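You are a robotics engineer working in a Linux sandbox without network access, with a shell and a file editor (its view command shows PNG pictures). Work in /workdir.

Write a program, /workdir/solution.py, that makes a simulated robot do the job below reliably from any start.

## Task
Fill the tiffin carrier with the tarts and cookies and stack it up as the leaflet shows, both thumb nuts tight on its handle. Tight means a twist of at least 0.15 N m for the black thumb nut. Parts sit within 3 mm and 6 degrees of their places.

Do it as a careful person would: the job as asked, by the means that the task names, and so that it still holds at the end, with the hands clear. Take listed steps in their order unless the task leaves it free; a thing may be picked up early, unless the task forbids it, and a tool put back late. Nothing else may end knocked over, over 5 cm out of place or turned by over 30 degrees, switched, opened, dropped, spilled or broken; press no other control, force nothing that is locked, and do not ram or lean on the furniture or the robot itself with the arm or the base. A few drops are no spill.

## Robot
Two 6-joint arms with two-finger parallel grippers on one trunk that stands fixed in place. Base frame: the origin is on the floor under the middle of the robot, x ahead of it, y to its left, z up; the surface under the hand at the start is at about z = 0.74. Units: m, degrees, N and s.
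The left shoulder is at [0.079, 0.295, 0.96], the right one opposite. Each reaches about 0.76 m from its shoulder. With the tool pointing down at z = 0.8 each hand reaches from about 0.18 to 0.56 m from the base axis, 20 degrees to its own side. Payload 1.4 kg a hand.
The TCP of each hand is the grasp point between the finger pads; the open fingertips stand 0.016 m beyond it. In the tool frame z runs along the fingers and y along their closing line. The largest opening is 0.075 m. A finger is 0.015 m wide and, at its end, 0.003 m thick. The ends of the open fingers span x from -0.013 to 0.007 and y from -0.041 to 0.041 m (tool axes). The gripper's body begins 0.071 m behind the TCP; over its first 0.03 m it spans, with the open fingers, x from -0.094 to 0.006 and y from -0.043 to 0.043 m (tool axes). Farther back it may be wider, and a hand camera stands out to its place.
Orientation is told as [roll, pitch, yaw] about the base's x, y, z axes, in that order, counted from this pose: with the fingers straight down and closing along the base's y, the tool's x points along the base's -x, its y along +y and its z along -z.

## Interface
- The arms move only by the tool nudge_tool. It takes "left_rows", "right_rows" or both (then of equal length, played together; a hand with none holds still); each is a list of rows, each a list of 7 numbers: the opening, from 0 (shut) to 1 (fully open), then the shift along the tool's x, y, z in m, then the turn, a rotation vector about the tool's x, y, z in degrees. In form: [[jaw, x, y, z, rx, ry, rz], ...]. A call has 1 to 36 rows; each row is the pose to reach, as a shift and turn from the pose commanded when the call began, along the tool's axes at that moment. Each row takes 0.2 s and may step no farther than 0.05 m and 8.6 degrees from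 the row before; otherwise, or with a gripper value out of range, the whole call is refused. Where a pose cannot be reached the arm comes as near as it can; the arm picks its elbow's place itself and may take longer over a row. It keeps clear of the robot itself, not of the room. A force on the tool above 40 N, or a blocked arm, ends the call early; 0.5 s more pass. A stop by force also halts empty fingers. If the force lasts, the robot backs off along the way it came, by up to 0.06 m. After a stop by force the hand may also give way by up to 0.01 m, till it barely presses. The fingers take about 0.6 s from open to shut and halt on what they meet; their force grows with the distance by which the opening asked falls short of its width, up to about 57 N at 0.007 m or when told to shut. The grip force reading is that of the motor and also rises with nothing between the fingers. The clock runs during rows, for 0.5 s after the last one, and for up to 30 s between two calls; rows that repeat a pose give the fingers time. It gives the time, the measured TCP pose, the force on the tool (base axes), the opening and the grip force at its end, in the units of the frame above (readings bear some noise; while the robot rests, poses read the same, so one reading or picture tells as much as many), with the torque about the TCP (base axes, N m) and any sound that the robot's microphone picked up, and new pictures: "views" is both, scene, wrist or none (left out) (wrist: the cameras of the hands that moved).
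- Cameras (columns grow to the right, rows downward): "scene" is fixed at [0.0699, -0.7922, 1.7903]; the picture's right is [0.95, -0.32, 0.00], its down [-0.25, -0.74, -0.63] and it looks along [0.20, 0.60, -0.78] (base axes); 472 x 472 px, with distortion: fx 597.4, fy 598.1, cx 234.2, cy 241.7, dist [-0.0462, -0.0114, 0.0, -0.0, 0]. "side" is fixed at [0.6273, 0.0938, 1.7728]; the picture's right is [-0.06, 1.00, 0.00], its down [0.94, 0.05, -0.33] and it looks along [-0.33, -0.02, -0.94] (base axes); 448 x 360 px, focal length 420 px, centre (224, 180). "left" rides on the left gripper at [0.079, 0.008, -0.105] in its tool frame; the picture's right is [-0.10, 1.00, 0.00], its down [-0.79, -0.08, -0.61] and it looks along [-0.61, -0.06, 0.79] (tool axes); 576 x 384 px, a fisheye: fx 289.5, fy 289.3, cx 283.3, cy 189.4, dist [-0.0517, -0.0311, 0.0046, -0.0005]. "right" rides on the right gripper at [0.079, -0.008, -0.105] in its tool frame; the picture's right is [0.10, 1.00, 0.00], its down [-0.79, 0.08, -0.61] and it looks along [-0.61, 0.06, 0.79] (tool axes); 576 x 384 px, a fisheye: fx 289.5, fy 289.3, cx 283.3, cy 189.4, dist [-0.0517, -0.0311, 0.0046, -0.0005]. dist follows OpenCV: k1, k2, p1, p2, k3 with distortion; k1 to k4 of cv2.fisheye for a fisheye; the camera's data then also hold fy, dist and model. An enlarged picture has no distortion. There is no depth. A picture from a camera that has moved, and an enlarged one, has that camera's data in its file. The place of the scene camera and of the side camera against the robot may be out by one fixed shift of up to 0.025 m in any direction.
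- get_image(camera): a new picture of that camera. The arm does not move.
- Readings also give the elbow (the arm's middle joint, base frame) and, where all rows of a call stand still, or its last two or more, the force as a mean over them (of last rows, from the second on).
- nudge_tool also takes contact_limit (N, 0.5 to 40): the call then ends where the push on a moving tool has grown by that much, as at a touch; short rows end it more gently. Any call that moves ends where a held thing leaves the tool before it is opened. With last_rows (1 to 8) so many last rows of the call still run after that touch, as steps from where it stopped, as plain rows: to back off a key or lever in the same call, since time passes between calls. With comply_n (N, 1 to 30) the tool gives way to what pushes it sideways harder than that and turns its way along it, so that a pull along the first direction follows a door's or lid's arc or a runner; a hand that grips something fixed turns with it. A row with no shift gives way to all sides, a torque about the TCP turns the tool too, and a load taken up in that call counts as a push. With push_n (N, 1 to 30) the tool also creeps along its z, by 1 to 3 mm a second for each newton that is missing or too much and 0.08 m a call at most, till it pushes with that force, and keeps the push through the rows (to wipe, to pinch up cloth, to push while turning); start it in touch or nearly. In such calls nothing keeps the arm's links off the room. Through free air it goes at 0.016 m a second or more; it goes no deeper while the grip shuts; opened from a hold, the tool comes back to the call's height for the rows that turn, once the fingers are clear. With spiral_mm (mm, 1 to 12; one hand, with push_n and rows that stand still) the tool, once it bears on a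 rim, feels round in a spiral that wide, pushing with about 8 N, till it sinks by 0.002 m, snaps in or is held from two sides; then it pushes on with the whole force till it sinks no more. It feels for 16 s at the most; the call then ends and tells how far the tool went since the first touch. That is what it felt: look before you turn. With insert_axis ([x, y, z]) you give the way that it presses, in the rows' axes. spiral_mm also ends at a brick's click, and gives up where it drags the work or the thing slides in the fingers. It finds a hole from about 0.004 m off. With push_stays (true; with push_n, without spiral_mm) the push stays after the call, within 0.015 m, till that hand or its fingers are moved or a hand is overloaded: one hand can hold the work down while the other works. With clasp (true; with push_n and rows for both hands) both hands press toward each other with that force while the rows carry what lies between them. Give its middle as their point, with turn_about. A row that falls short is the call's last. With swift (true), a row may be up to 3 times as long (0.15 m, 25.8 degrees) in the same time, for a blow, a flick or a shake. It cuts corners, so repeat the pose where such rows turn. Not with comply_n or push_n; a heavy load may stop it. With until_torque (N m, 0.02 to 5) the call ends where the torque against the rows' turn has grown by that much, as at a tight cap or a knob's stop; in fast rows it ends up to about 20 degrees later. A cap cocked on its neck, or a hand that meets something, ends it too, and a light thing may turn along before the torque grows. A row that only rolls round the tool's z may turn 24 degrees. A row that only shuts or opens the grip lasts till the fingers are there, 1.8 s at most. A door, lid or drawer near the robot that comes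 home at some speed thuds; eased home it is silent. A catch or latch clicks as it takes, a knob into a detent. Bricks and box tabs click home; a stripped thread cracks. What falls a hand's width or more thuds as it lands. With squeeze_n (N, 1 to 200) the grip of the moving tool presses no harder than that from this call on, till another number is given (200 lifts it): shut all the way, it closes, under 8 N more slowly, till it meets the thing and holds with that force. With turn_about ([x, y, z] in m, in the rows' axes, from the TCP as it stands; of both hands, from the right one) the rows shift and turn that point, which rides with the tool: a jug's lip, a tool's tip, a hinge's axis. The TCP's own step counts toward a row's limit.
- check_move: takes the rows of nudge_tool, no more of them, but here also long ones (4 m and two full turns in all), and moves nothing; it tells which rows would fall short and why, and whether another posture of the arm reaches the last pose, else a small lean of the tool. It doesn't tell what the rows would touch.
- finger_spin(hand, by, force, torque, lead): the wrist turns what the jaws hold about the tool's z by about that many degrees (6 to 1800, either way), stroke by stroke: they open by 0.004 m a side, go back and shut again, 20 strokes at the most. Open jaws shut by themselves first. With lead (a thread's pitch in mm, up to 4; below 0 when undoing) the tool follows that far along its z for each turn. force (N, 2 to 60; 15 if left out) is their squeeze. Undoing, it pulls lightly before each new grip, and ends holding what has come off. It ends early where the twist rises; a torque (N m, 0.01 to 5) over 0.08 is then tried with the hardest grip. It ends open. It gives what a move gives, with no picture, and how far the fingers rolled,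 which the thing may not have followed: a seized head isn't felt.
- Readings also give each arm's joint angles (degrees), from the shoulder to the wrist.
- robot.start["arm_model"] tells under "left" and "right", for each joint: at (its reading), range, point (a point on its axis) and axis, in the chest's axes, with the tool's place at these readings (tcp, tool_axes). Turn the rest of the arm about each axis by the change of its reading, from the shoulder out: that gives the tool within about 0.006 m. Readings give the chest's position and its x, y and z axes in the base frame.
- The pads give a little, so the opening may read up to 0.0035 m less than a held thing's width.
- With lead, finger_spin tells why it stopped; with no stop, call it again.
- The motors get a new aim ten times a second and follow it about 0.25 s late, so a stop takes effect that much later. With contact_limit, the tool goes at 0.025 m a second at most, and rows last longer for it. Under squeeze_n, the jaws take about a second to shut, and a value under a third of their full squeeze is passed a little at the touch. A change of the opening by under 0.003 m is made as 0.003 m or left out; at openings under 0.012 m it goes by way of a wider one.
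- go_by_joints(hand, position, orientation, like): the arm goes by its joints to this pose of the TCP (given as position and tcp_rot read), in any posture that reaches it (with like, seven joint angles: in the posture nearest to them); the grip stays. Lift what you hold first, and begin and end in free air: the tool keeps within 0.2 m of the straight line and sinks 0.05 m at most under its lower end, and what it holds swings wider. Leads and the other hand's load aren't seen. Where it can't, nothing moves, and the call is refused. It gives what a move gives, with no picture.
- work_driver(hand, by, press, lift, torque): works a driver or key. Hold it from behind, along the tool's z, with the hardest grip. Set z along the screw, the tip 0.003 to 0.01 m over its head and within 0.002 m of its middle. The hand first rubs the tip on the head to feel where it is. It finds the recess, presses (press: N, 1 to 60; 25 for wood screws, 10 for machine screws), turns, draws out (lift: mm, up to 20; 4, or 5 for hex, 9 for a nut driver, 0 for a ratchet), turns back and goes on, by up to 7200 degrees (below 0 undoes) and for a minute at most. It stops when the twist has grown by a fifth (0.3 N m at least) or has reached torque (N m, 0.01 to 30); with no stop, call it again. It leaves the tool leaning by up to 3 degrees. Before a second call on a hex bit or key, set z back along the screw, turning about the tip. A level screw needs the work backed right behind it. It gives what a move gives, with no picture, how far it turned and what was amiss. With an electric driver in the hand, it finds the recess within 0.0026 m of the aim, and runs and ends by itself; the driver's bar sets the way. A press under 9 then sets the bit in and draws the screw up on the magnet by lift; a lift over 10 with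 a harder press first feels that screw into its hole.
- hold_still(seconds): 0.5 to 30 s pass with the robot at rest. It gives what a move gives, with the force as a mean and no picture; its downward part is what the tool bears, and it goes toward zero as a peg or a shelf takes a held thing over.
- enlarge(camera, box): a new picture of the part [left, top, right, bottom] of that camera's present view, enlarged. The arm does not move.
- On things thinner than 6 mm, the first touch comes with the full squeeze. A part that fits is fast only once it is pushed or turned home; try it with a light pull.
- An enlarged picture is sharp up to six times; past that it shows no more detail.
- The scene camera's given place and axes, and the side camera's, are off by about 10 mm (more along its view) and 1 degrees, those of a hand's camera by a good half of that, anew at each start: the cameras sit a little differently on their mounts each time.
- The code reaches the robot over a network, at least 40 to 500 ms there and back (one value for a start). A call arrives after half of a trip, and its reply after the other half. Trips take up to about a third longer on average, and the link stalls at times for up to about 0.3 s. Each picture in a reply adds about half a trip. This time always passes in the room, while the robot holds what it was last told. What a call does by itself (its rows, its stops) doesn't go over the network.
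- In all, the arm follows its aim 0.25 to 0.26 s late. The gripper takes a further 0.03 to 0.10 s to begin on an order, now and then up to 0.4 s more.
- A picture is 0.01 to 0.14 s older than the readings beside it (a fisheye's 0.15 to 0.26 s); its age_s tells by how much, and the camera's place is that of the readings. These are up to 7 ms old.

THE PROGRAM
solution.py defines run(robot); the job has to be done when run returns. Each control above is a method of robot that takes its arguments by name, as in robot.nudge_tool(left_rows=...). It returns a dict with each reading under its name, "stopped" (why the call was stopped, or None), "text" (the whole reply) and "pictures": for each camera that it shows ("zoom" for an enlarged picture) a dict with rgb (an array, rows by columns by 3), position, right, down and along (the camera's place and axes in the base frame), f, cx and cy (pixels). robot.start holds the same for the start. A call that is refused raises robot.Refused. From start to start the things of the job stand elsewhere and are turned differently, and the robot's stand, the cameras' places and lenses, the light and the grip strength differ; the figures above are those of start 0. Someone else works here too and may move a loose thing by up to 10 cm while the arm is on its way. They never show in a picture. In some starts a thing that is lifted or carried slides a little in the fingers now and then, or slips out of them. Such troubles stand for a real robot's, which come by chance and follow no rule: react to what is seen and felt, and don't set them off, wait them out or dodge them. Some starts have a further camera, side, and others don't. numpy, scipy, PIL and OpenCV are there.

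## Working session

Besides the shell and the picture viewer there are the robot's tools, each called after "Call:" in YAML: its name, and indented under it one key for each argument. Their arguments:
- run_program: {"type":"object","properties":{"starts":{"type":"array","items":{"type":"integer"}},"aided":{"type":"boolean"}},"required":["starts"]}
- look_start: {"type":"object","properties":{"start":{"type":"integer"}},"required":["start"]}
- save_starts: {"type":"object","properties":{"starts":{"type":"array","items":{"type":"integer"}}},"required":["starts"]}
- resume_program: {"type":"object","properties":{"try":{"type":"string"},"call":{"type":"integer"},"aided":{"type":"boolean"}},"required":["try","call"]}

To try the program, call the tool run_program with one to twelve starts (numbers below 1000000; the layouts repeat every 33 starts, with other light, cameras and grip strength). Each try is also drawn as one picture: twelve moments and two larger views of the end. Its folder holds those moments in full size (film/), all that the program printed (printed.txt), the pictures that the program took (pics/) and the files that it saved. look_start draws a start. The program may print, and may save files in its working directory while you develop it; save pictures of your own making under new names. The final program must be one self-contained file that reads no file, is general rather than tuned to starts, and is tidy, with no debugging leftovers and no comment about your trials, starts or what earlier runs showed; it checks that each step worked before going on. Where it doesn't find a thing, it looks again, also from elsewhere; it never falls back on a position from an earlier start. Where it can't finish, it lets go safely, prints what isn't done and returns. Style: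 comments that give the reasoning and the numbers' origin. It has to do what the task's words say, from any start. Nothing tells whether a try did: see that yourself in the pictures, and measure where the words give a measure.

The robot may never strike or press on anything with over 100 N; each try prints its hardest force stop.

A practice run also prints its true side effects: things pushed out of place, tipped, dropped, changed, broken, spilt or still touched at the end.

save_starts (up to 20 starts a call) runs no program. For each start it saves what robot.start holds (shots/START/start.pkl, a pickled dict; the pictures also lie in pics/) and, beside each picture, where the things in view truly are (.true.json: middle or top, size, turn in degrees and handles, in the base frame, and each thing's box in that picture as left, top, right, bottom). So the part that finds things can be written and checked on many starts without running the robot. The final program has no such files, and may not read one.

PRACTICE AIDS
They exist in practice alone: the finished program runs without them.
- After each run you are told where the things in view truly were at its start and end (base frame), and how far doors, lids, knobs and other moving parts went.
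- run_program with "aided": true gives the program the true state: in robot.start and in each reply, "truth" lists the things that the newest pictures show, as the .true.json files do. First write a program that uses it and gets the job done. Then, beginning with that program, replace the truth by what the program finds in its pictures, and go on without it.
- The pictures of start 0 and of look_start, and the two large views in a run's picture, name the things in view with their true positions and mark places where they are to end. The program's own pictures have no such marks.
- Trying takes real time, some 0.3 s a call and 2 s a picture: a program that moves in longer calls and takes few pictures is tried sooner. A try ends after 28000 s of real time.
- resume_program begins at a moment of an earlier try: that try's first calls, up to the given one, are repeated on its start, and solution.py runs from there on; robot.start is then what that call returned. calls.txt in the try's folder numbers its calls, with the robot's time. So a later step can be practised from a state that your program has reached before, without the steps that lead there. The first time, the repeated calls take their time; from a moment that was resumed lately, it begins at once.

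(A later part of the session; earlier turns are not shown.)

Call:
run_program:
  starts: [34,50,56,65,41,44,51,33,38,35,59,60]
  aided: true

```text
start 34: the program ran to its end; ended at 2308 s after 921 calls; force stops 0; side effects: none; picture: runs/039_start34/film.png
truly, at the start (base frame, m): tiffin carrier base middle [0.414, 0.1, 0.803], turned -95.0 degrees; green tiffin tier middle [0.261, 0.447, 0.755], turned 89.0 degrees; baked pineapple tart middle [0.625, -0.089, 0.751], turned 69.0 degrees; baked pineapple tart middle [0.548, 0.031, 0.751], turned 16.0 degrees; baked pineapple tart middle [0.539, -0.036, 0.751], turned -165.0 degrees; baked pineapple tart middle [0.454, -0.167, 0.759], turned 131.0 degrees; yellow tiffin tier middle [0.304, 0.275, 0.755], turned 6.0 degrees; chocolate tart middle [0.199, -0.117, 0.751], turned 159.0 degrees; chocolate tart middle [0.348, -0.245, 0.751], turned -47.0 degrees; chocolate tart middle [0.347, -0.036, 0.759], turned -97.0 degrees; chocolate tart middle [0.557, -0.178, 0.751], turned 80.0 degrees; pink tiffin tier middle [0.498, 0.415, 0.755], turned -2.0 degrees; cashew cookie middle [0.341, -0.159, 0.759], turned -115.0 degrees; cashew cookie middle [0.445, -0.017, 0.759], turned 178.0 degrees; cashew cookie middle [0.23, -0.247, 0.751], turned -28.0 degrees; cashew cookie middle [0.275, -0.132, 0.759], turned -56.0 degrees
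truly, at the end (base frame, m): tiffin carrier base middle [0.41, 0.094, 0.803], turned -108.0 degrees; green tiffin tier middle [0.411, 0.094, 0.763], turned 72.0 degrees; baked pineapple tart middle [0.397, 0.123, 0.763], turned 156.0 degrees; baked pineapple tart middle [0.439, 0.109, 0.763], turned 27.0 degrees; baked pineapple tart middle [0.425, 0.068, 0.763], turned -168.0 degrees; baked pineapple tart middle [0.383, 0.08, 0.763], turned 171.0 degrees; yellow tiffin tier middle [0.411, 0.094, 0.793], turned 72.0 degrees; chocolate tart middle [0.425, 0.066, 0.793], turned -51.0 degrees; chocolate tart middle [0.383, 0.081, 0.793], turned 160.0 degrees; chocolate tart middle [0.439, 0.109, 0.793], turned 90.0 degrees; pink tiffin tier middle [0.411, 0.095, 0.823], turned -108.0 degrees; cashew cookie middle [0.396, 0.123, 0.822], turned -103.0 degrees; cashew cookie middle [0.439, 0.11, 0.822], turned 173.0 degrees; cashew cookie middle [0.425, 0.067, 0.822], turned 10.0 degrees; cashew cookie middle [0.382, 0.081, 0.822], turned -121.0 degrees; blue tiffin lid middle [0.41, 0.094, 0.852], turned -108.0 degrees
124 Setback with the four pineapple pastries: the pineapple is not at its place.
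921 The carrier is filled and stacked, and both nuts are tight.

start 50: the program ran to its end; ended at 196 s after 80 calls; force stops 0; side effects: tiffin green is still touched; picture: runs/039_start50/film.png
truly, at the start (base frame, m): tiffin carrier base middle [0.537, -0.046, 0.803], turned -91.0 degrees; green tiffin tier middle [0.422, 0.25, 0.755], turned 9.0 degrees; baked pineapple tart middle [0.705, -0.087, 0.751], turned 130.0 degrees; baked pineapple tart middle [0.566, -0.358, 0.754], turned -141.0 degrees; baked pineapple tart middle [0.294, -0.367, 0.751], turned 69.0 degrees; baked pineapple tart middle [0.36, -0.086, 0.751], turned 83.0 degrees; yellow tiffin tier middle [0.403, 0.11, 0.755], turned 0.0 degrees; chocolate tart middle [0.31, -0.107, 0.751], turned -8.0 degrees; chocolate tart middle [0.471, -0.396, 0.751], turned 120.0 degrees; chocolate tart middle [0.542, -0.175, 0.759], turned 126.0 degrees; chocolate tart middle [0.42, -0.337, 0.759], turned 64.0 degrees; pink tiffin tier middle [0.737, 0.18, 0.755], turned -74.0 degrees; cashew cookie middle [0.311, -0.164, 0.751], turned 46.0 degrees; cashew cookie middle [0.479, -0.158, 0.756], turned 111.0 degrees; cashew cookie middle [0.699, -0.184, 0.751], turned 61.0 degrees; cashew cookie middle [0.368, -0.138, 0.751], turned 126.0 degrees
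truly, at the end (base frame, m): tiffin carrier base middle [0.537, -0.046, 0.803], turned -91.0 degrees; green tiffin tier middle [0.214, 0.482, 0.942], turned 140.0 degrees; baked pineapple tart middle [0.705, -0.087, 0.751], turned 130.0 degrees; baked pineapple tart middle [0.566, -0.358, 0.754], turned -141.0 degrees; baked pineapple tart middle [0.294, -0.367, 0.751], turned 69.0 degrees; baked pineapple tart middle [0.36, -0.086, 0.751], turned 83.0 degrees; yellow tiffin tier middle [0.403, 0.11, 0.755], turned 0.0 degrees; chocolate tart middle [0.31, -0.107, 0.751], turned -8.0 degrees; chocolate tart middle [0.471, -0.396, 0.751], turned 120.0 degrees; chocolate tart middle [0.542, -0.175, 0.759], turned 126.0 degrees; chocolate tart middle [0.42, -0.337, 0.759], turned 64.0 degrees; pink tiffin tier middle [0.737, 0.18, 0.755], turned -74.0 degrees; cashew cookie middle [0.311, -0.164, 0.751], turned 46.0 degrees; cashew cookie middle [0.479, -0.158, 0.756], turned 111.0 degrees; cashew cookie middle [0.699, -0.184, 0.751], turned 61.0 degrees; cashew cookie middle [0.368, -0.138, 0.751], turned 126.0 degrees
57 Setback with the green tier: the green is not to be seen in the hand.
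61 Setback with the green tier: something lies where the green was to go.
63 Setback with the green tier: there is no place to set the green down.
65 Setback with the green tier: there is no place to set the green down.
67 Setback with the green tier: there is no place to set the green down.
69 Setback with the green tier: there is no place to set the green down.
71 Setback with the green tier: there is no place to set the green down.
73 Setback with the green tier: there is no place to set the green down.
75 Setback in withdrawing: there is no place to set the green down.
77 Setback in withdrawing: there is no place to set the green down.
79 Setback in withdrawing: there is no place to set the green down.
80 Not done: the green tier, the four pineapple pastries, the yellow tier, the four chocolate pastries, the pink tier, the four cashew pastries, the lid, the handle, putting on the nuts, tightening the nuts.

start 56: the program ran to its end; ended at 2039 s after 715 calls; force stops 0; side effects: tiffin chocolate3 broken; picture: runs/039_start56/film.png
truly, at the start (base frame, m): tiffin carrier base middle [0.622, 0.138, 0.803], turned -75.0 degrees; green tiffin tier middle [0.395, 0.539, 0.755], turned -50.0 degrees; baked pineapple tart middle [0.628, -0.012, 0.751], turned -102.0 degrees; baked pineapple tart middle [0.535, -0.142, 0.759], turned 168.0 degrees; baked pineapple tart middle [0.674, -0.164, 0.751], turned 68.0 degrees; baked pineapple tart middle [0.319, 0.009, 0.751], turned -4.0 degrees; yellow tiffin tier middle [0.41, 0.33, 0.755], turned 101.0 degrees; chocolate tart middle [0.424, -0.065, 0.759], turned -151.0 degrees; chocolate tart middle [0.394, 0.191, 0.751], turned 150.0 degrees; chocolate tart middle [0.543, 0.007,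 0.759], turned -90.0 degrees; chocolate tart middle [0.668, -0.095, 0.751], turned -130.0 degrees; pink tiffin tier middle [0.615, 0.456, 0.755], turned -11.0 degrees; cashew cookie middle [0.431, -0.13, 0.759], turned 154.0 degrees; cashew cookie middle [0.476, -0.04, 0.759], turned -176.0 degrees; cashew cookie middle [0.375, -0.223, 0.751], turned 48.0 degrees; cashew cookie middle [0.432, -0.191, 0.751], turned 100.0 degrees
truly, at the end (base frame, m): tiffin carrier base middle [0.36, 0.118, 0.803], turned -92.0 degrees; green tiffin tier middle [0.359, 0.118, 0.763], turned -92.0 degrees; baked pineapple tart middle [0.38, 0.094, 0.763], turned -104.0 degrees; baked pineapple tart middle [0.336, 0.095, 0.763], turned -138.0 degrees; baked pineapple tart middle [0.383, 0.14, 0.763], turned 124.0 degrees; baked pineapple tart middle [0.338, 0.141, 0.763], turned 83.0 degrees; yellow tiffin tier middle [0.359, 0.117, 0.793], turned 87.0 degrees; chocolate tart middle [0.424, -0.065, 0.759], turned -151.0 degrees; chocolate tart middle [0.394, 0.191, 0.751], turned 150.0 degrees; chocolate tart middle [0.543, 0.007, 0.759], turned -90.0 degrees; chocolate tart middle [0.664, -0.096, 0.751], turned -129.0 degrees; pink tiffin tier middle [0.615, 0.456, 0.755], turned -11.0 degrees; cashew cookie middle [0.431, -0.13, 0.759], turned 154.0 degrees; cashew cookie middle [0.476, -0.04, 0.759], turned -176.0 degrees; cashew cookie middle [0.375, -0.223, 0.751], turned 48.0 degrees; cashew cookie middle [0.432, -0.191, 0.751], turned 100.0 degrees
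284 Setback with the four chocolate pastries: the chocolate is not to be seen in the tier.
346 Setback with the four chocolate pastries: no hand can bring the chocolate to its place.
402 Setback with the four chocolate pastries: no hand can bring the chocolate to its place.
458 Setback with the four chocolate pastries: no hand can bring the chocolate to its place.
519 Setback with the four chocolate pastries: no hand can bring the chocolate to its place.
575 Setback with the four chocolate pastries: no hand can bring the chocolate to its place.
657 Setback with the four chocolate pastries: the chocolate is not at its place.
714 Setback with the four chocolate pastries: no hand can bring the chocolate to its place.
715 Not done: the four chocolate pastries, the pink tier, the four cashew pastries, the lid, the handle, putting on the nuts, tightening the nuts.

start 65: the program ran to its end; ended at 2454 s after 899 calls; force stops 0; side effects: tiffin chocolate2 broken; picture: runs/039_start65/film.png
truly, at the start (base frame, m): tiffin carrier base middle [0.462, -0.057, 0.803], turned -8.0 degrees; green tiffin tier middle [0.283, 0.338, 0.755], turned -180.0 degrees; baked pineapple tart middle [0.242, 0.011, 0.751], turned 106.0 degrees; baked pineapple tart middle [0.363, -0.316, 0.759], turned -4.0 degrees; baked pineapple tart middle [0.57, -0.158, 0.751], turned -101.0 degrees; baked pineapple tart middle [0.269, -0.097, 0.751], turned -142.0 degrees; yellow tiffin tier middle [0.287, 0.164, 0.755], turned -138.0 degrees; chocolate tart middle [0.508, -0.223, 0.751], turned 134.0 degrees; chocolate tart middle [0.217, -0.34, 0.751], turned -10.0 degrees; chocolate tart middle [0.185, -0.059, 0.751], turned -159.0 degrees; chocolate tart middle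 [0.328, -0.245, 0.759], turned -29.0 degrees; pink tiffin tier middle [0.552, 0.281, 0.755], turned -19.0 degrees; cashew cookie middle [0.439, -0.325, 0.759], turned -104.0 degrees; cashew cookie middle [0.194, -0.18, 0.751], turned 39.0 degrees; cashew cookie middle [0.274, -0.39, 0.751], turned 122.0 degrees; cashew cookie middle [0.516, -0.295, 0.751], turned 40.0 degrees
truly, at the end (base frame, m): tiffin carrier base middle [0.422, -0.03, 0.803], turned -88.0 degrees; green tiffin tier middle [0.423, -0.03, 0.763], turned 92.0 degrees; baked pineapple tart middle [0.4, -0.01, 0.763], turned 154.0 degrees; baked pineapple tart middle [0.403, -0.054, 0.763], turned 42.0 degrees; baked pineapple tart middle [0.443, -0.008, 0.763], turned -54.0 degrees; baked pineapple tart middle [0.445, -0.05, 0.763], turned -125.0 degrees; yellow tiffin tier middle [0.42, -0.029, 0.795], turned -88.0 degrees; chocolate tart middle [0.445, -0.005, 0.792], turned -171.0 degrees; chocolate tart middle [0.4, -0.055, 0.796], turned 142.0 degrees; chocolate tart middle [0.403, -0.009, 0.799], turned -62.0 degrees; chocolate tart middle [0.469, -0.08, 0.754], turned -100.0 degrees; pink tiffin tier middle [0.552, 0.281, 0.755], turned -19.0 degrees; cashew cookie middle [0.439, -0.325, 0.759], turned -104.0 degrees; cashew cookie middle [0.194, -0.18, 0.751], turned 39.0 degrees; cashew cookie middle [0.274, -0.39, 0.751], turned 122.0 degrees; cashew cookie middle [0.516, -0.295, 0.751], turned 40.0 degrees
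336 Setback with the four chocolate pastries: the chocolate did not come up with the hand.
393 Setback with the four chocolate pastries: the chocolate did not come up with the hand.
449 Setback with the four chocolate pastries: the chocolate did not come up with the hand.
504 Setback with the four chocolate pastries: the chocolate did not come up with the hand.
556 Setback with the four chocolate pastries: the chocolate is not to be seen in the hand.
615 Setback with the four chocolate pastries: the chocolate is not to be seen in the hand.
671 Setback with the four chocolate pastries: the chocolate did not come up with the hand.
898 Setback with the four chocolate pastries: the chocolate is not to be seen in the tier.
899 Not done: the four chocolate pastries, the pink tier, the four cashew pastries, the lid, the handle, putting on the nuts, tightening the nuts.

start 41: the program ran to its end; ended at 3474 s after 1382 calls; force stops 0; side effects: tiffin pineapple3 broken; picture: runs/039_start41/film.png
truly, at the start (base frame, m): tiffin carrier base middle [0.538, 0.045, 0.803], turned -89.0 degrees; green tiffin tier middle [0.377, 0.369, 0.755], turned 102.0 degrees; baked pineapple tart middle [0.615, -0.118, 0.751], turned 146.0 degrees; baked pineapple tart middle [0.681, -0.017, 0.751], turned 148.0 degrees; baked pineapple tart middle [0.674, -0.195, 0.751], turned 91.0 degrees; baked pineapple tart middle [0.406, -0.308, 0.751], turned -45.0 degrees; yellow tiffin tier middle [0.395, 0.2, 0.755], turned 0.0 degrees; chocolate tart middle [0.368, 0.01, 0.751], turned -14.0 degrees; chocolate tart middle [0.497, -0.167, 0.759], turned 24.0 degrees; chocolate tart middle [0.629, 0.01, 0.751], turned 179.0 degrees; chocolate tart middle [0.368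, -0.154, 0.759], turned 140.0 degrees; pink tiffin tier middle [0.593, 0.353, 0.755], turned 2.0 degrees; cashew cookie middle [0.308, -0.022, 0.751], turned 21.0 degrees; cashew cookie middle [0.482, -0.076, 0.759], turned -91.0 degrees; cashew cookie middle [0.335, -0.298, 0.751], turned -54.0 degrees; cashew cookie middle [0.299, -0.142, 0.751], turned -144.0 degrees
truly, at the end (base frame, m): tiffin carrier base middle [0.533, 0.043, 0.803], turned -106.0 degrees; green tiffin tier middle [0.533, 0.043, 0.763], turned 74.0 degrees; baked pineapple tart middle [0.516, 0.072, 0.763], turned 87.0 degrees; baked pineapple tart middle [0.548, 0.017, 0.763], turned 70.0 degrees; baked pineapple tart middle [0.56, 0.059, 0.763], turned 63.0 degrees; yellow tiffin tier middle [0.533, 0.043, 0.793], turned 74.0 degrees; chocolate tart middle [0.549, 0.016, 0.793], turned -44.0 degrees; chocolate tart middle [0.507, 0.028, 0.793], turned 53.0 degrees; chocolate tart middle [0.559, 0.056, 0.793], turned 117.0 degrees; chocolate tart middle [0.52, 0.068, 0.793], turned 138.0 degrees; pink tiffin tier middle [0.533, 0.043, 0.823], turned -107.0 degrees; cashew cookie middle [0.561, 0.057, 0.822], turned -8.0 degrees; cashew cookie middle [0.518, 0.072, 0.822], turned -93.0 degrees; cashew cookie middle [0.506, 0.027, 0.822], turned -21.0 degrees; cashew cookie middle [0.549, 0.016, 0.822], turned -143.0 degrees; blue tiffin lid middle [0.534, 0.043, 0.852], turned -106.0 degrees
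260 Setback with the four pineapple pastries: the pineapple slipped in the fingers.
347 Setback with the four pineapple pastries: the pineapple did not come up with the hand.
436 Setback with the four pineapple pastries: the pineapple did not come up with the hand.
579 Setback with the four pineapple pastries: the pineapple slipped in the fingers.
1382 The carrier is filled and stacked, and both nuts are tight.

start 44: the program ran to its end; ended at 2838 s after 1014 calls; force stops 0; side effects: tiffin pineapple1 broken; tiffin chocolate3 broken; picture: runs/039_start44/film.png
truly, at the start (base frame, m): tiffin carrier base middle [0.44, -0.05, 0.803], turned -90.0 degrees; green tiffin tier middle [0.281, 0.258, 0.755], turned -169.0 degrees; baked pineapple tart middle [0.559, -0.194, 0.751], turned -159.0 degrees; baked pineapple tart middle [0.215, -0.115, 0.751], turned 94.0 degrees; baked pineapple tart middle [0.365, -0.405, 0.751], turned -75.0 degrees; baked pineapple tart middle [0.566, -0.074, 0.751], turned -14.0 degrees; yellow tiffin tier middle [0.305, 0.114, 0.755], turned -4.0 degrees; chocolate tart middle [0.386, -0.185, 0.759], turned 69.0 degrees; chocolate tart middle [0.5, -0.17, 0.755], turned 72.0 degrees; chocolate tart middle [0.324, -0.122, 0.751], turned 28.0 degrees; chocolate tart middle [0.55, -0.263, 0.751], turned -96.0 degrees; pink tiffin tier middle [0.479, 0.262, 0.755], turned -5.0 degrees; cashew cookie middle [0.22, -0.198, 0.751], turned 121.0 degrees; cashew cookie middle [0.202, -0.282, 0.751], turned -113.0 degrees; cashew cookie middle [0.243, -0.399, 0.751], turned 89.0 degrees; cashew cookie middle [0.298, -0.396, 0.751], turned 81.0 degrees
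truly, at the end (base frame, m): tiffin carrier base middle [0.435, -0.05, 0.803], turned -85.0 degrees; green tiffin tier middle [0.435, -0.05, 0.763], turned -85.0 degrees; baked pineapple tart middle [0.455, -0.027, 0.763], turned -110.0 degrees; baked pineapple tart middle [0.414, -0.074, 0.763], turned 131.0 degrees; baked pineapple tart middle [0.457, -0.071, 0.763], turned -68.0 degrees; baked pineapple tart middle [0.412, -0.031, 0.763], turned 80.0 degrees; yellow tiffin tier middle [0.435, -0.05, 0.793], turned -86.0 degrees; chocolate tart middle [0.386, -0.185, 0.759], turned 69.0 degrees; chocolate tart middle [0.5, -0.17, 0.755], turned 72.0 degrees; chocolate tart middle [0.324, -0.122, 0.751], turned 28.0 degrees; chocolate tart middle [0.548, -0.263, 0.751], turned -97.0 degrees; pink tiffin tier middle [0.479, 0.262, 0.755], turned -5.0 degrees; cashew cookie middle [0.22, -0.198, 0.751], turned 121.0 degrees; cashew cookie middle [0.202, -0.282, 0.751], turned -113.0 degrees; cashew cookie middle [0.243, -0.399, 0.751], turned 89.0 degrees; cashew cookie middle [0.298, -0.396, 0.751], turned 81.0 degrees
116 Setback with the four pineapple pastries: the pineapple is not at its place.
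206 Setback with the four pineapple pastries: the pineapple did not come up with the hand.
279 Setback with the four pineapple pastries: the pineapple did not come up with the hand.
345 Setback with the four pineapple pastries: no hand can bring the pineapple to its place.
512 Setback with the four chocolate pastries: the chocolate did not come up with the hand.
582 Setback with the four chocolate pastries: the chocolate did not come up with the hand.
656 Setback with the four chocolate pastries: the chocolate did not come up with the hand.
729 Setback with the four chocolate pastries: the chocolate did not come up with the hand.
806 Setback with the four chocolate pastries: the chocolate did not come up with the hand.
875 Setback with the four chocolate pastries: the chocolate did not come up with the hand.
944 Setback with the four chocolate pastries: the chocolate did not come up with the hand.
1013 Setback with the four chocolate pastries: the chocolate did not come up with the hand.
1014 Not done: the four chocolate pastries, the pink tier, the four cashew pastries, the lid, the handle, putting on the nuts, tightening the nuts.

start 51: the program ran to its end; ended at 2504 s after 969 calls; force stops 0; side effects: none; picture: runs/039_start51/film.png
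truly, at the start (base frame, m): tiffin carrier base middle [0.463, -0.007, 0.803], turned -94.0 degrees; green tiffin tier middle [0.341, 0.305, 0.755], turned 102.0 degrees; baked pineapple tart middle [0.59, -0.017, 0.751], turned 34.0 degrees; baked pineapple tart middle [0.41, -0.125, 0.759], turned 107.0 degrees; baked pineapple tart middle [0.311, -0.354, 0.751], turned 33.0 degrees; baked pineapple tart middle [0.62, -0.19, 0.751], turned 110.0 degrees; yellow tiffin tier middle [0.345, 0.15, 0.755], turned 0.0 degrees; chocolate tart middle [0.282, -0.105, 0.751], turned -41.0 degrees; chocolate tart middle [0.372, -0.35, 0.751], turned -112.0 degrees; chocolate tart middle [0.378, -0.197, 0.759], turned -81.0 degrees; chocolate tart middle [0.513, -0.271, 0.759], turned 154.0 degrees; pink tiffin tier middle [0.511, 0.308, 0.755], turned 7.0 degrees; cashew cookie middle [0.257, -0.189, 0.751], turned -120.0 degrees; cashew cookie middle [0.244, -0.362, 0.751], turned -19.0 degrees; cashew cookie middle [0.553, -0.133, 0.751], turned -108.0 degrees; cashew cookie middle [0.457, -0.219, 0.759], turned -33.0 degrees
truly, at the end (base frame, m): tiffin carrier base middle [0.466, -0.006, 0.803], turned -93.0 degrees; green tiffin tier middle [0.465, -0.005, 0.763], turned 87.0 degrees; baked pineapple tart middle [0.489, 0.016, 0.763], turned 73.0 degrees; baked pineapple tart middle [0.485, -0.028, 0.763], turned 76.0 degrees; baked pineapple tart middle [0.446, 0.017, 0.763], turned -122.0 degrees; yellow tiffin tier middle [0.466, -0.005, 0.793], turned -94.0 degrees; chocolate tart middle [0.487, -0.029, 0.793], turned -32.0 degrees; chocolate tart middle [0.446, 0.018, 0.793], turned -156.0 degrees; chocolate tart middle [0.443, -0.027, 0.793], turned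 -165.0 degrees; pink tiffin tier middle [0.466, -0.006, 0.823], turned -94.0 degrees; cashew cookie middle [0.487, -0.029, 0.822], turned -94.0 degrees; cashew cookie middle [0.443, -0.026, 0.822], turned 84.0 degrees; cashew cookie middle [0.489, 0.016, 0.822], turned -80.0 degrees; cashew cookie middle [0.446, 0.017, 0.822], turned -112.0 degrees; blue tiffin lid middle [0.466, -0.006, 0.852], turned -93.0 degrees; tiffin handle middle [0.466, -0.006, 0.875], turned 87.0 degrees
969 The carrier is filled and stacked, and both nuts are tight.

start 33: the program ran to its end; ended at 2508 s after 1005 calls; force stops 0; side effects: none; picture: runs/039_start33/film.png
truly, at the start (base frame, m): tiffin carrier base middle [0.44, 0.05, 0.803], turned -90.0 degrees; green tiffin tier middle [0.304, 0.433, 0.755], turned 18.0 degrees; baked pineapple tart middle [0.394, -0.184, 0.759], turned 106.0 degrees; baked pineapple tart middle [0.228, -0.188, 0.751], turned -98.0 degrees; baked pineapple tart middle [0.243, 0.108, 0.751], turned -37.0 degrees; baked pineapple tart middle [0.553, -0.034, 0.751], turned 155.0 degrees; yellow tiffin tier middle [0.262, 0.234, 0.755], turned -75.0 degrees; chocolate tart middle [0.506, -0.097, 0.754], turned -96.0 degrees; chocolate tart middle [0.554, 0.081, 0.751], turned -48.0 degrees; chocolate tart middle [0.627, -0.234, 0.751], turned 127.0 degrees; chocolate tart middle [0.33, -0.331, 0.751], turned -125.0 degrees; pink tiffin tier middle [0.497, 0.372, 0.755], turned 0.0 degrees; cashew cookie middle [0.253, -0.009, 0.751], turned 142.0 degrees; cashew cookie middle [0.51, -0.17, 0.751], turned 29.0 degrees; cashew cookie middle [0.277, -0.278, 0.751], turned 82.0 degrees; cashew cookie middle [0.27, -0.337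, 0.751], turned -170.0 degrees
truly, at the end (base frame, m): tiffin carrier base middle [0.42, 0.061, 0.803], turned -114.0 degrees; green tiffin tier middle [0.42, 0.061, 0.763], turned -113.0 degrees; baked pineapple tart middle [0.391, 0.047, 0.763], turned 143.0 degrees; baked pineapple tart middle [0.431, 0.033, 0.763], turned -75.0 degrees; baked pineapple tart middle [0.409, 0.088, 0.763], turned -47.0 degrees; baked pineapple tart middle [0.448, 0.074, 0.763], turned 161.0 degrees; yellow tiffin tier middle [0.42, 0.061, 0.793], turned -113.0 degrees; chocolate tart middle [0.392, 0.049, 0.793], turned -120.0 degrees; chocolate tart middle [0.431, 0.032, 0.793], turned -73.0 degrees; chocolate tart middle [0.409, 0.088, 0.793], turned -122.0 degrees; chocolate tart middle [0.449, 0.073, 0.793], turned -74.0 degrees; pink tiffin tier middle [0.419, 0.061, 0.823], turned -114.0 degrees; cashew cookie middle [0.449, 0.073, 0.822], turned 85.0 degrees; cashew cookie middle [0.409, 0.089, 0.822], turned 128.0 degrees; cashew cookie middle [0.431, 0.033, 0.822], turned 87.0 degrees; cashew cookie middle [0.391, 0.049, 0.822], turned -104.0 degrees
218 Setback with the yellow tier: the yellow slipped in the fingers.
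1005 The carrier is filled and stacked, and both nuts are tight.

start 38: the program ran to its end; ended at 2650 s after 930 calls; force stops 0; side effects: none; picture: runs/039_start38/film.png
truly, at the start (base frame, m): tiffin carrier base middle [0.487, 0.109, 0.803], turned -5.0 degrees; green tiffin tier middle [0.326, 0.447, 0.755], turned -16.0 degrees; baked pineapple tart middle [0.332, 0.077, 0.751], turned -40.0 degrees; baked pineapple tart middle [0.593, -0.095, 0.751], turned 42.0 degrees; baked pineapple tart middle [0.25, -0.019, 0.751], turned -24.0 degrees; baked pineapple tart middle [0.313, 0.125, 0.751], turned -72.0 degrees; yellow tiffin tier middle [0.326, 0.299, 0.755], turned 0.0 degrees; chocolate tart middle [0.291, -0.107, 0.755], turned -39.0 degrees; chocolate tart middle [0.529, 0.212, 0.751], turned 21.0 degrees; chocolate tart middle [0.586, 0.212, 0.751], turned 160.0 degrees; chocolate tart middle [0.326, -0.053, 0.759], turned -130.0 degrees; pink tiffin tier middle [0.628, 0.478, 0.755], turned 76.0 degrees; cashew cookie middle [0.269, 0.074, 0.751], turned 176.0 degrees; cashew cookie middle [0.637, 0.026, 0.751], turned 118.0 degrees; cashew cookie middle [0.4, -0.154, 0.755], turned -85.0 degrees; cashew cookie middle [0.445, -0.044, 0.759], turned -137.0 degrees
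truly, at the end (base frame, m): tiffin carrier base middle [0.431, 0.145, 0.803], turned 95.0 degrees; green tiffin tier middle [0.431, 0.144, 0.763], turned -85.0 degrees; baked pineapple tart middle [0.411, 0.12, 0.763], turned 3.0 degrees; baked pineapple tart middle [0.451, 0.167, 0.763], turned 59.0 degrees; baked pineapple tart middle [0.408, 0.164, 0.763], turned 10.0 degrees; baked pineapple tart middle [0.454, 0.125, 0.763], turned -82.0 degrees; yellow tiffin tier middle [0.431, 0.144, 0.793], turned -85.0 degrees; chocolate tart middle [0.452, 0.17, 0.793], turned 119.0 degrees; chocolate tart middle [0.407, 0.165, 0.793], turned 146.0 degrees; chocolate tart middle [0.412, 0.121, 0.793], turned -24.0 degrees; pink tiffin tier middle [0.431, 0.145, 0.823], turned 95.0 degrees; cashew cookie middle [0.455, 0.125, 0.823], turned -151.0 degrees; cashew cookie middle [0.452, 0.17, 0.823], turned 138.0 degrees; cashew cookie middle [0.406, 0.165, 0.823], turned -148.0 degrees; blue tiffin lid middle [0.431, 0.145, 0.852], turned -85.0 degrees; tiffin handle middle [0.368, 0.145, 0.77], turned -90.0 degrees
202 Setback with the four pineapple pastries: the pineapple is not at its place.
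507 Setback with the four cashew pastries: the carrier is not at its place.
676 Setback with the handle: no handle is to be seen.
713 Setback with the handle: the handle does not sit in its place.
749 Setback with the handle: the handle does not sit in its place.
785 Setback with the handle: the handle does not sit in its place.
821 Setback with the handle: the handle does not sit in its place.
857 Setback with the handle: the handle does not sit in its place.
893 Setback with the handle: the handle does not sit in its place.
929 Setback with the handle: the handle does not sit in its place.
930 Not done: the handle, putting on the nuts, tightening the nuts.

start 35: the program ran to its end; ended at 2808 s after 1016 calls; force stops 0; side effects: none; picture: runs/039_start35/film.png
truly, at the start (base frame, m): tiffin carrier base middle [0.513, 0.078, 0.803], turned -93.0 degrees; green tiffin tier middle [0.398, 0.409, 0.755], turned 164.0 degrees; baked pineapple tart middle [0.37, -0.093, 0.759], turned 106.0 degrees; baked pineapple tart middle [0.325, -0.262, 0.751], turned -168.0 degrees; baked pineapple tart middle [0.458, -0.258, 0.751], turned -142.0 degrees; baked pineapple tart middle [0.364, -0.214, 0.754], turned -164.0 degrees; yellow tiffin tier middle [0.399, 0.249, 0.755], turned 6.0 degrees; chocolate tart middle [0.69, -0.148, 0.751], turned -55.0 degrees; chocolate tart middle [0.628, -0.116, 0.751], turned 47.0 degrees; chocolate tart middle [0.543, -0.107, 0.759], turned -97.0 degrees; chocolate tart middle [0.286, 0.049, 0.751], turned -175.0 degrees; pink tiffin tier middle [0.581, 0.407, 0.755], turned 176.0 degrees; cashew cookie middle [0.32, 0.132, 0.751], turned -152.0 degrees; cashew cookie middle [0.657, -0.057, 0.751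], turned -40.0 degrees; cashew cookie middle [0.345, 0.044, 0.751], turned 90.0 degrees; cashew cookie middle [0.48, -0.188, 0.759], turned 2.0 degrees
truly, at the end (base frame, m): tiffin carrier base middle [0.513, 0.078, 0.803], turned -93.0 degrees; green tiffin tier middle [0.513, 0.078, 0.763], turned 87.0 degrees; baked pineapple tart middle [0.492, 0.101, 0.763], turned 147.0 degrees; yellow tiffin tier middle [0.513, 0.078, 0.793], turned 87.0 degrees; chocolate tart middle [0.492, 0.102, 0.793], turned 31.0 degrees; chocolate tart middle [0.538, 0.099, 0.793], turned 73.0 degrees; chocolate tart middle [0.489, 0.057, 0.793], turned -54.0 degrees; chocolate tart middle [0.535, 0.054, 0.793], turned -163.0 degrees; pink tiffin tier middle [0.513, 0.078, 0.823], turned 87.0 degrees; cashew cookie middle [0.536, 0.098, 0.823], turned -12.0 degrees; cashew cookie middle [0.535, 0.055, 0.823], turned 87.0 degrees; cashew cookie middle [0.49, 0.057, 0.823], turned 42.0 degrees; blue tiffin lid middle [0.513, 0.078, 0.852], turned -93.0 degrees; tiffin handle middle [0.513, 0.078, 0.875], turned -93.0 degrees; black thumb nut middle [0.51, 0.012, 0.867], turned 19.0 degrees; black thumb nut middle [0.697, 0.053, 0.752], turned -11.0 degrees
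613 Setback with putting on the nuts: the nut did not stay on its rod.
710 Setback with putting on the nuts: no hand can bring the nut to its place.
761 Setback with putting on the nuts: no hand can bring the nut to its place.
811 Setback with putting on the nuts: no hand can bring the nut to its place.
862 Setback with putting on the nuts: no hand can bring the nut to its place.
913 Setback with putting on the nuts: no hand can bring the nut to its place.
963 Setback with putting on the nuts: no hand can bring the nut to its place.
1014 Setback with putting on the nuts: no hand can bring the nut to its place.
1016 Not done: putting on the nuts, tightening the nuts.

start 59: the program ran to its end; ended at 3324 s after 1231 calls; force stops 0; side effects: tiffin cashew2 broken; picture: runs/039_start59/film.png
truly, at the start (base frame, m): tiffin carrier base middle [0.559, 0.1, 0.803], turned -21.0 degrees; green tiffin tier middle [0.329, 0.453, 0.755], turned 86.0 degrees; baked pineapple tart middle [0.42, -0.007, 0.756], turned 148.0 degrees; baked pineapple tart middle [0.489, -0.062, 0.759], turned 106.0 degrees; baked pineapple tart middle [0.393, -0.189, 0.759], turned 120.0 degrees; baked pineapple tart middle [0.269, 0.031, 0.751], turned 31.0 degrees; yellow tiffin tier middle [0.324, 0.232, 0.755], turned 12.0 degrees; chocolate tart middle [0.547, -0.026, 0.755], turned 44.0 degrees; chocolate tart middle [0.26, -0.145, 0.751], turned -119.0 degrees; chocolate tart middle [0.61, -0.013, 0.751], turned -111.0 degrees; chocolate tart middle [0.275, -0.025, 0.751], turned -28.0 degrees; pink tiffin tier middle [0.509, 0.436, 0.755], turned -95.0 degrees; cashew cookie middle [0.609, -0.181, 0.751], turned 49.0 degrees; cashew cookie middle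 [0.411, -0.283, 0.751], turned 94.0 degrees; cashew cookie middle [0.27, -0.246, 0.751], turned -87.0 degrees; cashew cookie middle [0.635, -0.102, 0.751], turned 72.0 degrees
truly, at the end (base frame, m): tiffin carrier base middle [0.529, 0.093, 0.803], turned -84.0 degrees; green tiffin tier middle [0.529, 0.093, 0.763], turned 96.0 degrees; baked pineapple tart middle [0.549, 0.117, 0.763], turned 87.0 degrees; baked pineapple tart middle [0.552, 0.074, 0.763], turned 53.0 degrees; yellow tiffin tier middle [0.529, 0.093, 0.793], turned 96.0 degrees; chocolate tart middle [0.509, 0.069, 0.793], turned 72.0 degrees; chocolate tart middle [0.553, 0.074, 0.793], turned -85.0 degrees; chocolate tart middle [0.506, 0.113, 0.793], turned -60.0 degrees; chocolate tart middle [0.548, 0.119, 0.793], turned -38.0 degrees; pink tiffin tier middle [0.53, 0.093, 0.823], turned -84.0 degrees; cashew cookie middle [0.554, 0.073, 0.822], turned 85.0 degrees; cashew cookie middle [0.506, 0.111, 0.822], turned -89.0 degrees; cashew cookie middle [0.549, 0.116, 0.822], turned 106.0 degrees; blue tiffin lid middle [0.529, 0.093, 0.852], turned -84.0 degrees; tiffin handle middle [0.529, 0.093, 0.875], turned 96.0 degrees; black thumb nut middle [0.536, 0.027, 0.861], turned 110.0 degrees
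471 Setback with the four cashew pastries: the cashew is not to be seen in the hand.
582 Setback with the four cashew pastries: the cashew did not come up with the hand.
670 Setback with the four cashew pastries: the cashew did not come up with the hand.
766 Setback with the four cashew pastries: no hand can bring the cashew to its place.
1231 The carrier is filled and stacked, and both nuts are tight.

start 60: the program ran to its end; ended at 2218 s after 872 calls; force stops 0; side effects: none; picture: runs/039_start60/film.png
truly, at the start (base frame, m): tiffin carrier base middle [0.531, 0.139, 0.803], turned -95.0 degrees; green tiffin tier middle [0.393, 0.451, 0.755], turned -4.0 degrees; baked pineapple tart middle [0.36, -0.06, 0.759], turned 87.0 degrees; baked pineapple tart middle [0.504, 0.008, 0.759], turned 130.0 degrees; baked pineapple tart middle [0.332, 0.1, 0.751], turned 119.0 degrees; baked pineapple tart middle [0.457, -0.057, 0.759], turned 144.0 degrees; yellow tiffin tier middle [0.367, 0.298, 0.755], turned 3.0 degrees; chocolate tart middle [0.316, 0.026, 0.751], turned 42.0 degrees; chocolate tart middle [0.308, -0.166, 0.751], turned 87.0 degrees; chocolate tart middle [0.644, 0.215, 0.751], turned 108.0 degrees; chocolate tart middle [0.695, 0.149, 0.751], turned -119.0 degrees; pink tiffin tier middle [0.648, 0.518, 0.755], turned 180.0 degrees; cashew cookie middle [0.442, -0.222, 0.751], turned -69.0 degrees; cashew cookie middle [0.632, 0.009, 0.751], turned -81.0 degrees; cashew cookie middle [0.705, 0.013, 0.751], turned 17.0 degrees; cashew cookie middle [0.322, -0.229, 0.751], turned -124.0 degrees
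truly, at the end (base frame, m): tiffin carrier base middle [0.501, 0.141, 0.803], turned -103.0 degrees; green tiffin tier middle [0.502, 0.141, 0.763], turned -103.0 degrees; baked pineapple tart middle [0.527, 0.159, 0.763], turned 179.0 degrees; baked pineapple tart middle [0.475, 0.124, 0.763], turned 162.0 degrees; baked pineapple tart middle [0.518, 0.115, 0.763], turned 95.0 degrees; baked pineapple tart middle [0.486, 0.168, 0.763], turned 144.0 degrees; yellow tiffin tier middle [0.5, 0.14, 0.795], turned 77.0 degrees; chocolate tart middle [0.53, 0.16, 0.791], turned 96.0 degrees; chocolate tart middle [0.517, 0.12, 0.794], turned 100.0 degrees; chocolate tart middle [0.483, 0.167, 0.795], turned 68.0 degrees; chocolate tart middle [0.473, 0.124, 0.797], turned 157.0 degrees; pink tiffin tier middle [0.648, 0.518, 0.755], turned 180.0 degrees; cashew cookie middle [0.442, -0.222, 0.751], turned -69.0 degrees; cashew cookie middle [0.632, 0.009, 0.751], turned -81.0 degrees; cashew cookie middle [0.705, 0.013, 0.751], turned 17.0 degrees; cashew cookie middle [0.322, -0.229, 0.751], turned -124.0 degrees
38 Setback with the green tier: the green is not at its place.
330 Setback with the four chocolate pastries: the carrier is not at its place.
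384 Setback with the four chocolate pastries: no hand can bring the chocolate to its place.
480 Setback with the four chocolate pastries: no hand can bring the chocolate to its place.
526 Setback with the four chocolate pastries: no hand can bring the chocolate to its place.
572 Setback with the four chocolate pastries: no hand can bring the chocolate to its place.
617 Setback with the four chocolate pastries: no hand can bring the chocolate to its place.
662 Setback with the four chocolate pastries: no hand can bring the chocolate to its place.
871 Setback with the four chocolate pastries: the chocolate did not come up with the hand.
872 Not done: the four chocolate pastries, the pink tier, the four cashew pastries, the lid, the handle, putting on the nuts, tightening the nuts.
```

```bash
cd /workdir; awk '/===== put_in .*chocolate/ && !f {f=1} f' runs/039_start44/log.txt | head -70
```

```text
===== put_in ['chocolate'] 497
 497 pick chocolate at 554.0 -262.0 740.0 lean 0 right cost 3.2 yaw 0 tilt 30 -> 459.2 -21.2 786.7 lean 0 yaw 49 tilt 30
   500 examine chocolate doubt 0.03 -> chocolate lean 0 score 0.77 lead 0.23 d -0.2 2.5 1.9 (1.2s)
 500 pick chocolate at 553.8 -259.5 741.9 lean 0 right cost 2.7 yaw -1 tilt 30 -> 459.2 -21.2 786.7 lean 0 yaw 49 tilt 30
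   502 fit chocolate 0.79 d 0.0 -0.7 -0.2 -0.1 -0.1 0.0
   504 fit chocolate 0.72 d -0.1 0.1 0.2 -0.0 -0.1 -0.0
   506 fit chocolate 0.73 d 0.3 0.1 -0.3 -0.1 0.3 -0.0
  [507 nudge_tool] stopped in row 1 (right hand): the held thing left the tool; the commanded pose is now the measured one
   507 grip 26.4 -> 20.9 F 8.4
   509 fit chocolate 0.07 d 2.8 -2.9 5.5 0.4 0.2 0.2  FAILED
      in hand -0.8 1.1 0.6 -0.1 0.1 -0.0
   511 grip 35.4 -> 35.3 F 0.0
Setback with the four chocolate pastries: the chocolate did not come up with the hand.
===== recover [] 512
 stock 438.0 -48.0 95.0 pink 482.0 266.0 740.0 0.00; lid 508.0 122.0 740.0 0.00; handle 286.0 -34.0 740.0 0.00; chocolate 554.0 -264.0 740.0 0.01; nut 208.0 -32.0 740.0 0.05; chocolate 326.0 -118.0 740.0 0.18; cashew 220.0 -196.0 740.0 0.02; nut 358.0 -114.0 740.0 0.02; cashew 300.0 -396.0 740.0 0.03; cashew 242.0 -396.0 740.0 0.05; cashew 204.0 -280.0 740.0 0.04; chocolate 390.0 -184.0 748.0 0.09; chocolate 504.0 -168.0 740.0 0.12; chocolate 660.0 -96.0 740.0 0.47; chocolate 730.0 606.0 740.0 0.49
===== review [] 547
   549 fit base 0.84 d 0.4 1.8 4.1 -0.0 -0.0 -0.8
   550 examine chocolate doubt 0.00 -> chocolate lean 82 score 0.01 lead 0.00 d 4.1 5.2 1.2 (1.5s)
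   551 examine chocolate doubt 0.00 -> pineapple lean 85 score 0.16 lead 0.04 d -10.9 -13.5 -5.9 (2.3s)
   552 examine chocolate doubt 0.00 -> chocolate lean 85 score 0.06 lead 0.11 d -2.6 -14.2 -5.8 (1.6s)
   553 examine chocolate doubt 0.00 -> chocolate lean 85 score 0.08 lead 0.02 d 7.5 -13.1 -2.6 (1.1s)
   555 fit base 0.84 d -2.1 -0.6 1.4 0.2 0.2 0.2
   556 examine chocolate doubt 0.00 -> pineapple lean 84 score 0.11 lead 0.07 d 13.8 -8.5 -3.6 (1.5s)
   557 examine chocolate doubt 0.00 -> chocolate lean 87 score 0.14 lead 0.11 d -13.8 -9.9 -4.8 (1.7s)
   558 examine chocolate doubt 0.00 -> chocolate lean 87 score 0.03 lead 0.03 d -10.4 -3.7 -6.1 (2.1s)
   559 examine chocolate doubt 0.00 -> chocolate lean 81 score -0.00 lead 0.03 d 15.6 -3.5 -3.3 (2.1s)
   562 fit base 0.82 d 2.9 -0.1 -2.8 -0.3 0.3 -0.1
   563 examine chocolate doubt 0.00 -> chocolate lean 157 score 0.07 lead 0.07 d -10.2 8.7 -0.7 (0.7s)
   564 examine chocolate doubt 0.00 -> chocolate lean 160 score 0.08 lead 0.06 d 5.5 7.7 0.1 (1.5s)
   565 examine chocolate doubt 0.00 -> chocolate lean 155 score 0.07 lead 0.00 d -8.9 -9.8 2.9 (0.7s)
   566 examine chocolate doubt 0.00 -> chocolate lean 156 score 0.14 lead 0.09 d 8.0 17.3 -5.1 (0.8s)
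   filling   off: 
===== put_in ['chocolate'] 566
 566 pick chocolate at 554.0 -264.0 740.0 lean 0 right cost 3.2 yaw 0 tilt 30 -> 460.0 -22.9 784.5 lean 0 yaw 49 tilt 30
   568 examine chocolate doubt 0.01 -> chocolate lean 2 score 0.49 lead 0.01 d 5.6 3.5 -3.2 (0.5s)
   570 examine chocolate doubt 0.01 -> chocolate lean 8 score 0.51 lead 0.18 d -3.7 1.2 3.1 (0.4s)
 570 pick chocolate at 550.1 -264.2 743.2 lean 8 right cost 3.2 yaw 15 tilt 27 -> 460.0 -22.9 784.5 lean 0 yaw 49 tilt 30
   572 fit chocolate 0.53 d 3.5 4.7 -1.1 0.7 -0.3 -0.0
   574 fit chocolate 0.53 d 1.5 1.1 -1.4 0.5 -0.3 -0.0
   576 fit chocolate 0.53 d 1.3 0.9 -0.8 -0.1 0.4 0.0
   577 grip 26.4 -> 25.9 F 0.1
   579 fit chocolate 0.23 d -6.2 4.0 -4.5 1.5 0.5 0.3  FAILED
      in hand -0.6 0.1 2.3 0.4 1.0 -0.1
   581 grip 35.4 -> 34.9 F 0.1
Setback with the four chocolate pastries: the chocolate did not come up with the hand.
===== recover [] 582
 stock 440.0 -48.0 95.0 pink 482.0 268.0 740.0 0.00; lid 508.0 122.0 740.0 0.00; handle 286.0 -32.0 740.0 0.00; nut 208.0 -32.0 740.0 0.05; chocolate 552.0 -262.0 740.0 0.03; chocolate 324.0 -118.0 740.0 0.18; nut 356.0 -114.0 740.0 0.01; cashew 220.0 -196.0 740.0 0.02; cashew 296.0 -392.0 740.0 0.03; cashew 204.0 -280.0 740.0 0.03; cashew 244.0 -396.0 740.0 0.03; chocolate 502.0 -168.0 740.0 0.13; chocolate 388.0 -184.0 748.0 0.15; cashew 556.0 410.0 740.0 0.78
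===== review [] 617
   620 fit base 0.83 d -3.6 1.0 4.8 0.4 0.3 -0.8
   621 examine chocolate doubt 0.00 -> chocolate lean 152 score 0.00 lead 0.03 d -6.0 -14.0 -3.0 (0.5s)
   622 examine chocolate doubt 0.00 -> chocolate lean 86 score 0.11 lead 0.10 d -13.5 -10.3 -4.2 (0.6s)
   623 examine chocolate doubt 0.00 -> chocolate lean 84 score -0.01 lead 0.01 d -10.8 -3.3 -5.7 (0.4s)
   624 examine chocolate doubt 0.00 -> chocolate lean 154 score -0.01 lead 0.00 d 10.4 -4.7 -4.6 (0.9s)
   626 fit base 0.85 d 1.8 0.7 -0.3 -0.0 -0.1 0.0
   627 examine chocolate doubt 0.00 -> pineapple lean 80 score 0.01 lead 0.01 d 12.5 -10.0 6.5 (0.4s)
   628 examine chocolate doubt 0.00 -> pineapple lean 83 score 0.13 lead 0.05 d -12.0 -12.9 -5.9 (0.4s)
   629 examine chocolate doubt 0.00 -> chocolate lean 84 score 0.07 lead 0.11 d -3.2 -14.3 -6.1 (0.4s)
   630 examine chocolate doubt 0.00 -> chocolate lean 150 score 0.06 lead 0.01 d 4.7 15.7 -2.2 (0.5s)
   632 fit base 0.82 d 0.7 -0.4 -1.6 -0.3 0.3 0.1
   633 examine chocolate doubt 0.00 -> chocolate lean 159 score 0.07 lead 0.03 d -10.2 8.8 -1.0 (0.4s)
   634 examine chocolate doubt 0.00 -> chocolate lean 156 score 0.03 lead 0.01 d 5.4 10.3 0.7 (0.6s)
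   635 examine chocolate doubt 0.00 -> chocolate lean 156 score 0.08 lead 0.04 d -8.8 -9.9 2.5 (0.4s)
   636 examine chocolate doubt 0.00 -> chocolate lean 155 score 0.12 lead 0.07 d 8.1 17.4 -5.8 (0.5s)
   filling   off: 
===== put_in ['chocolate'] 636
 636 pick chocolate at 552.0 -262.0 740.0 lean 0 right cost 3.2 yaw 0 tilt 30 -> 459.7 -22.6 784.6 lean 0 yaw 49 tilt 30
   638 examine chocolate doubt 0.03 -> chocolate lean 2 score 0.46 lead 0.01 d 7.0 2.3 -3.0 (0.4s)
   640 examine chocolate doubt 0.03 -> chocolate lean 2 score 0.45 lead 0.15 d -1.9 2.8 -5.8 (0.6s)
   643 examine chocolate doubt 0.03 -> chocolate lean 7 score 0.56 lead 0.25 d 1.1 2.4 -0.3 (1.1s)
 643 pick chocolate at 553.2 -258.4 739.8 lean 7 right cost 3.2 yaw 0 tilt 31 -> 459.7 -22.6 784.6 lean 0 yaw 49 tilt 30
```

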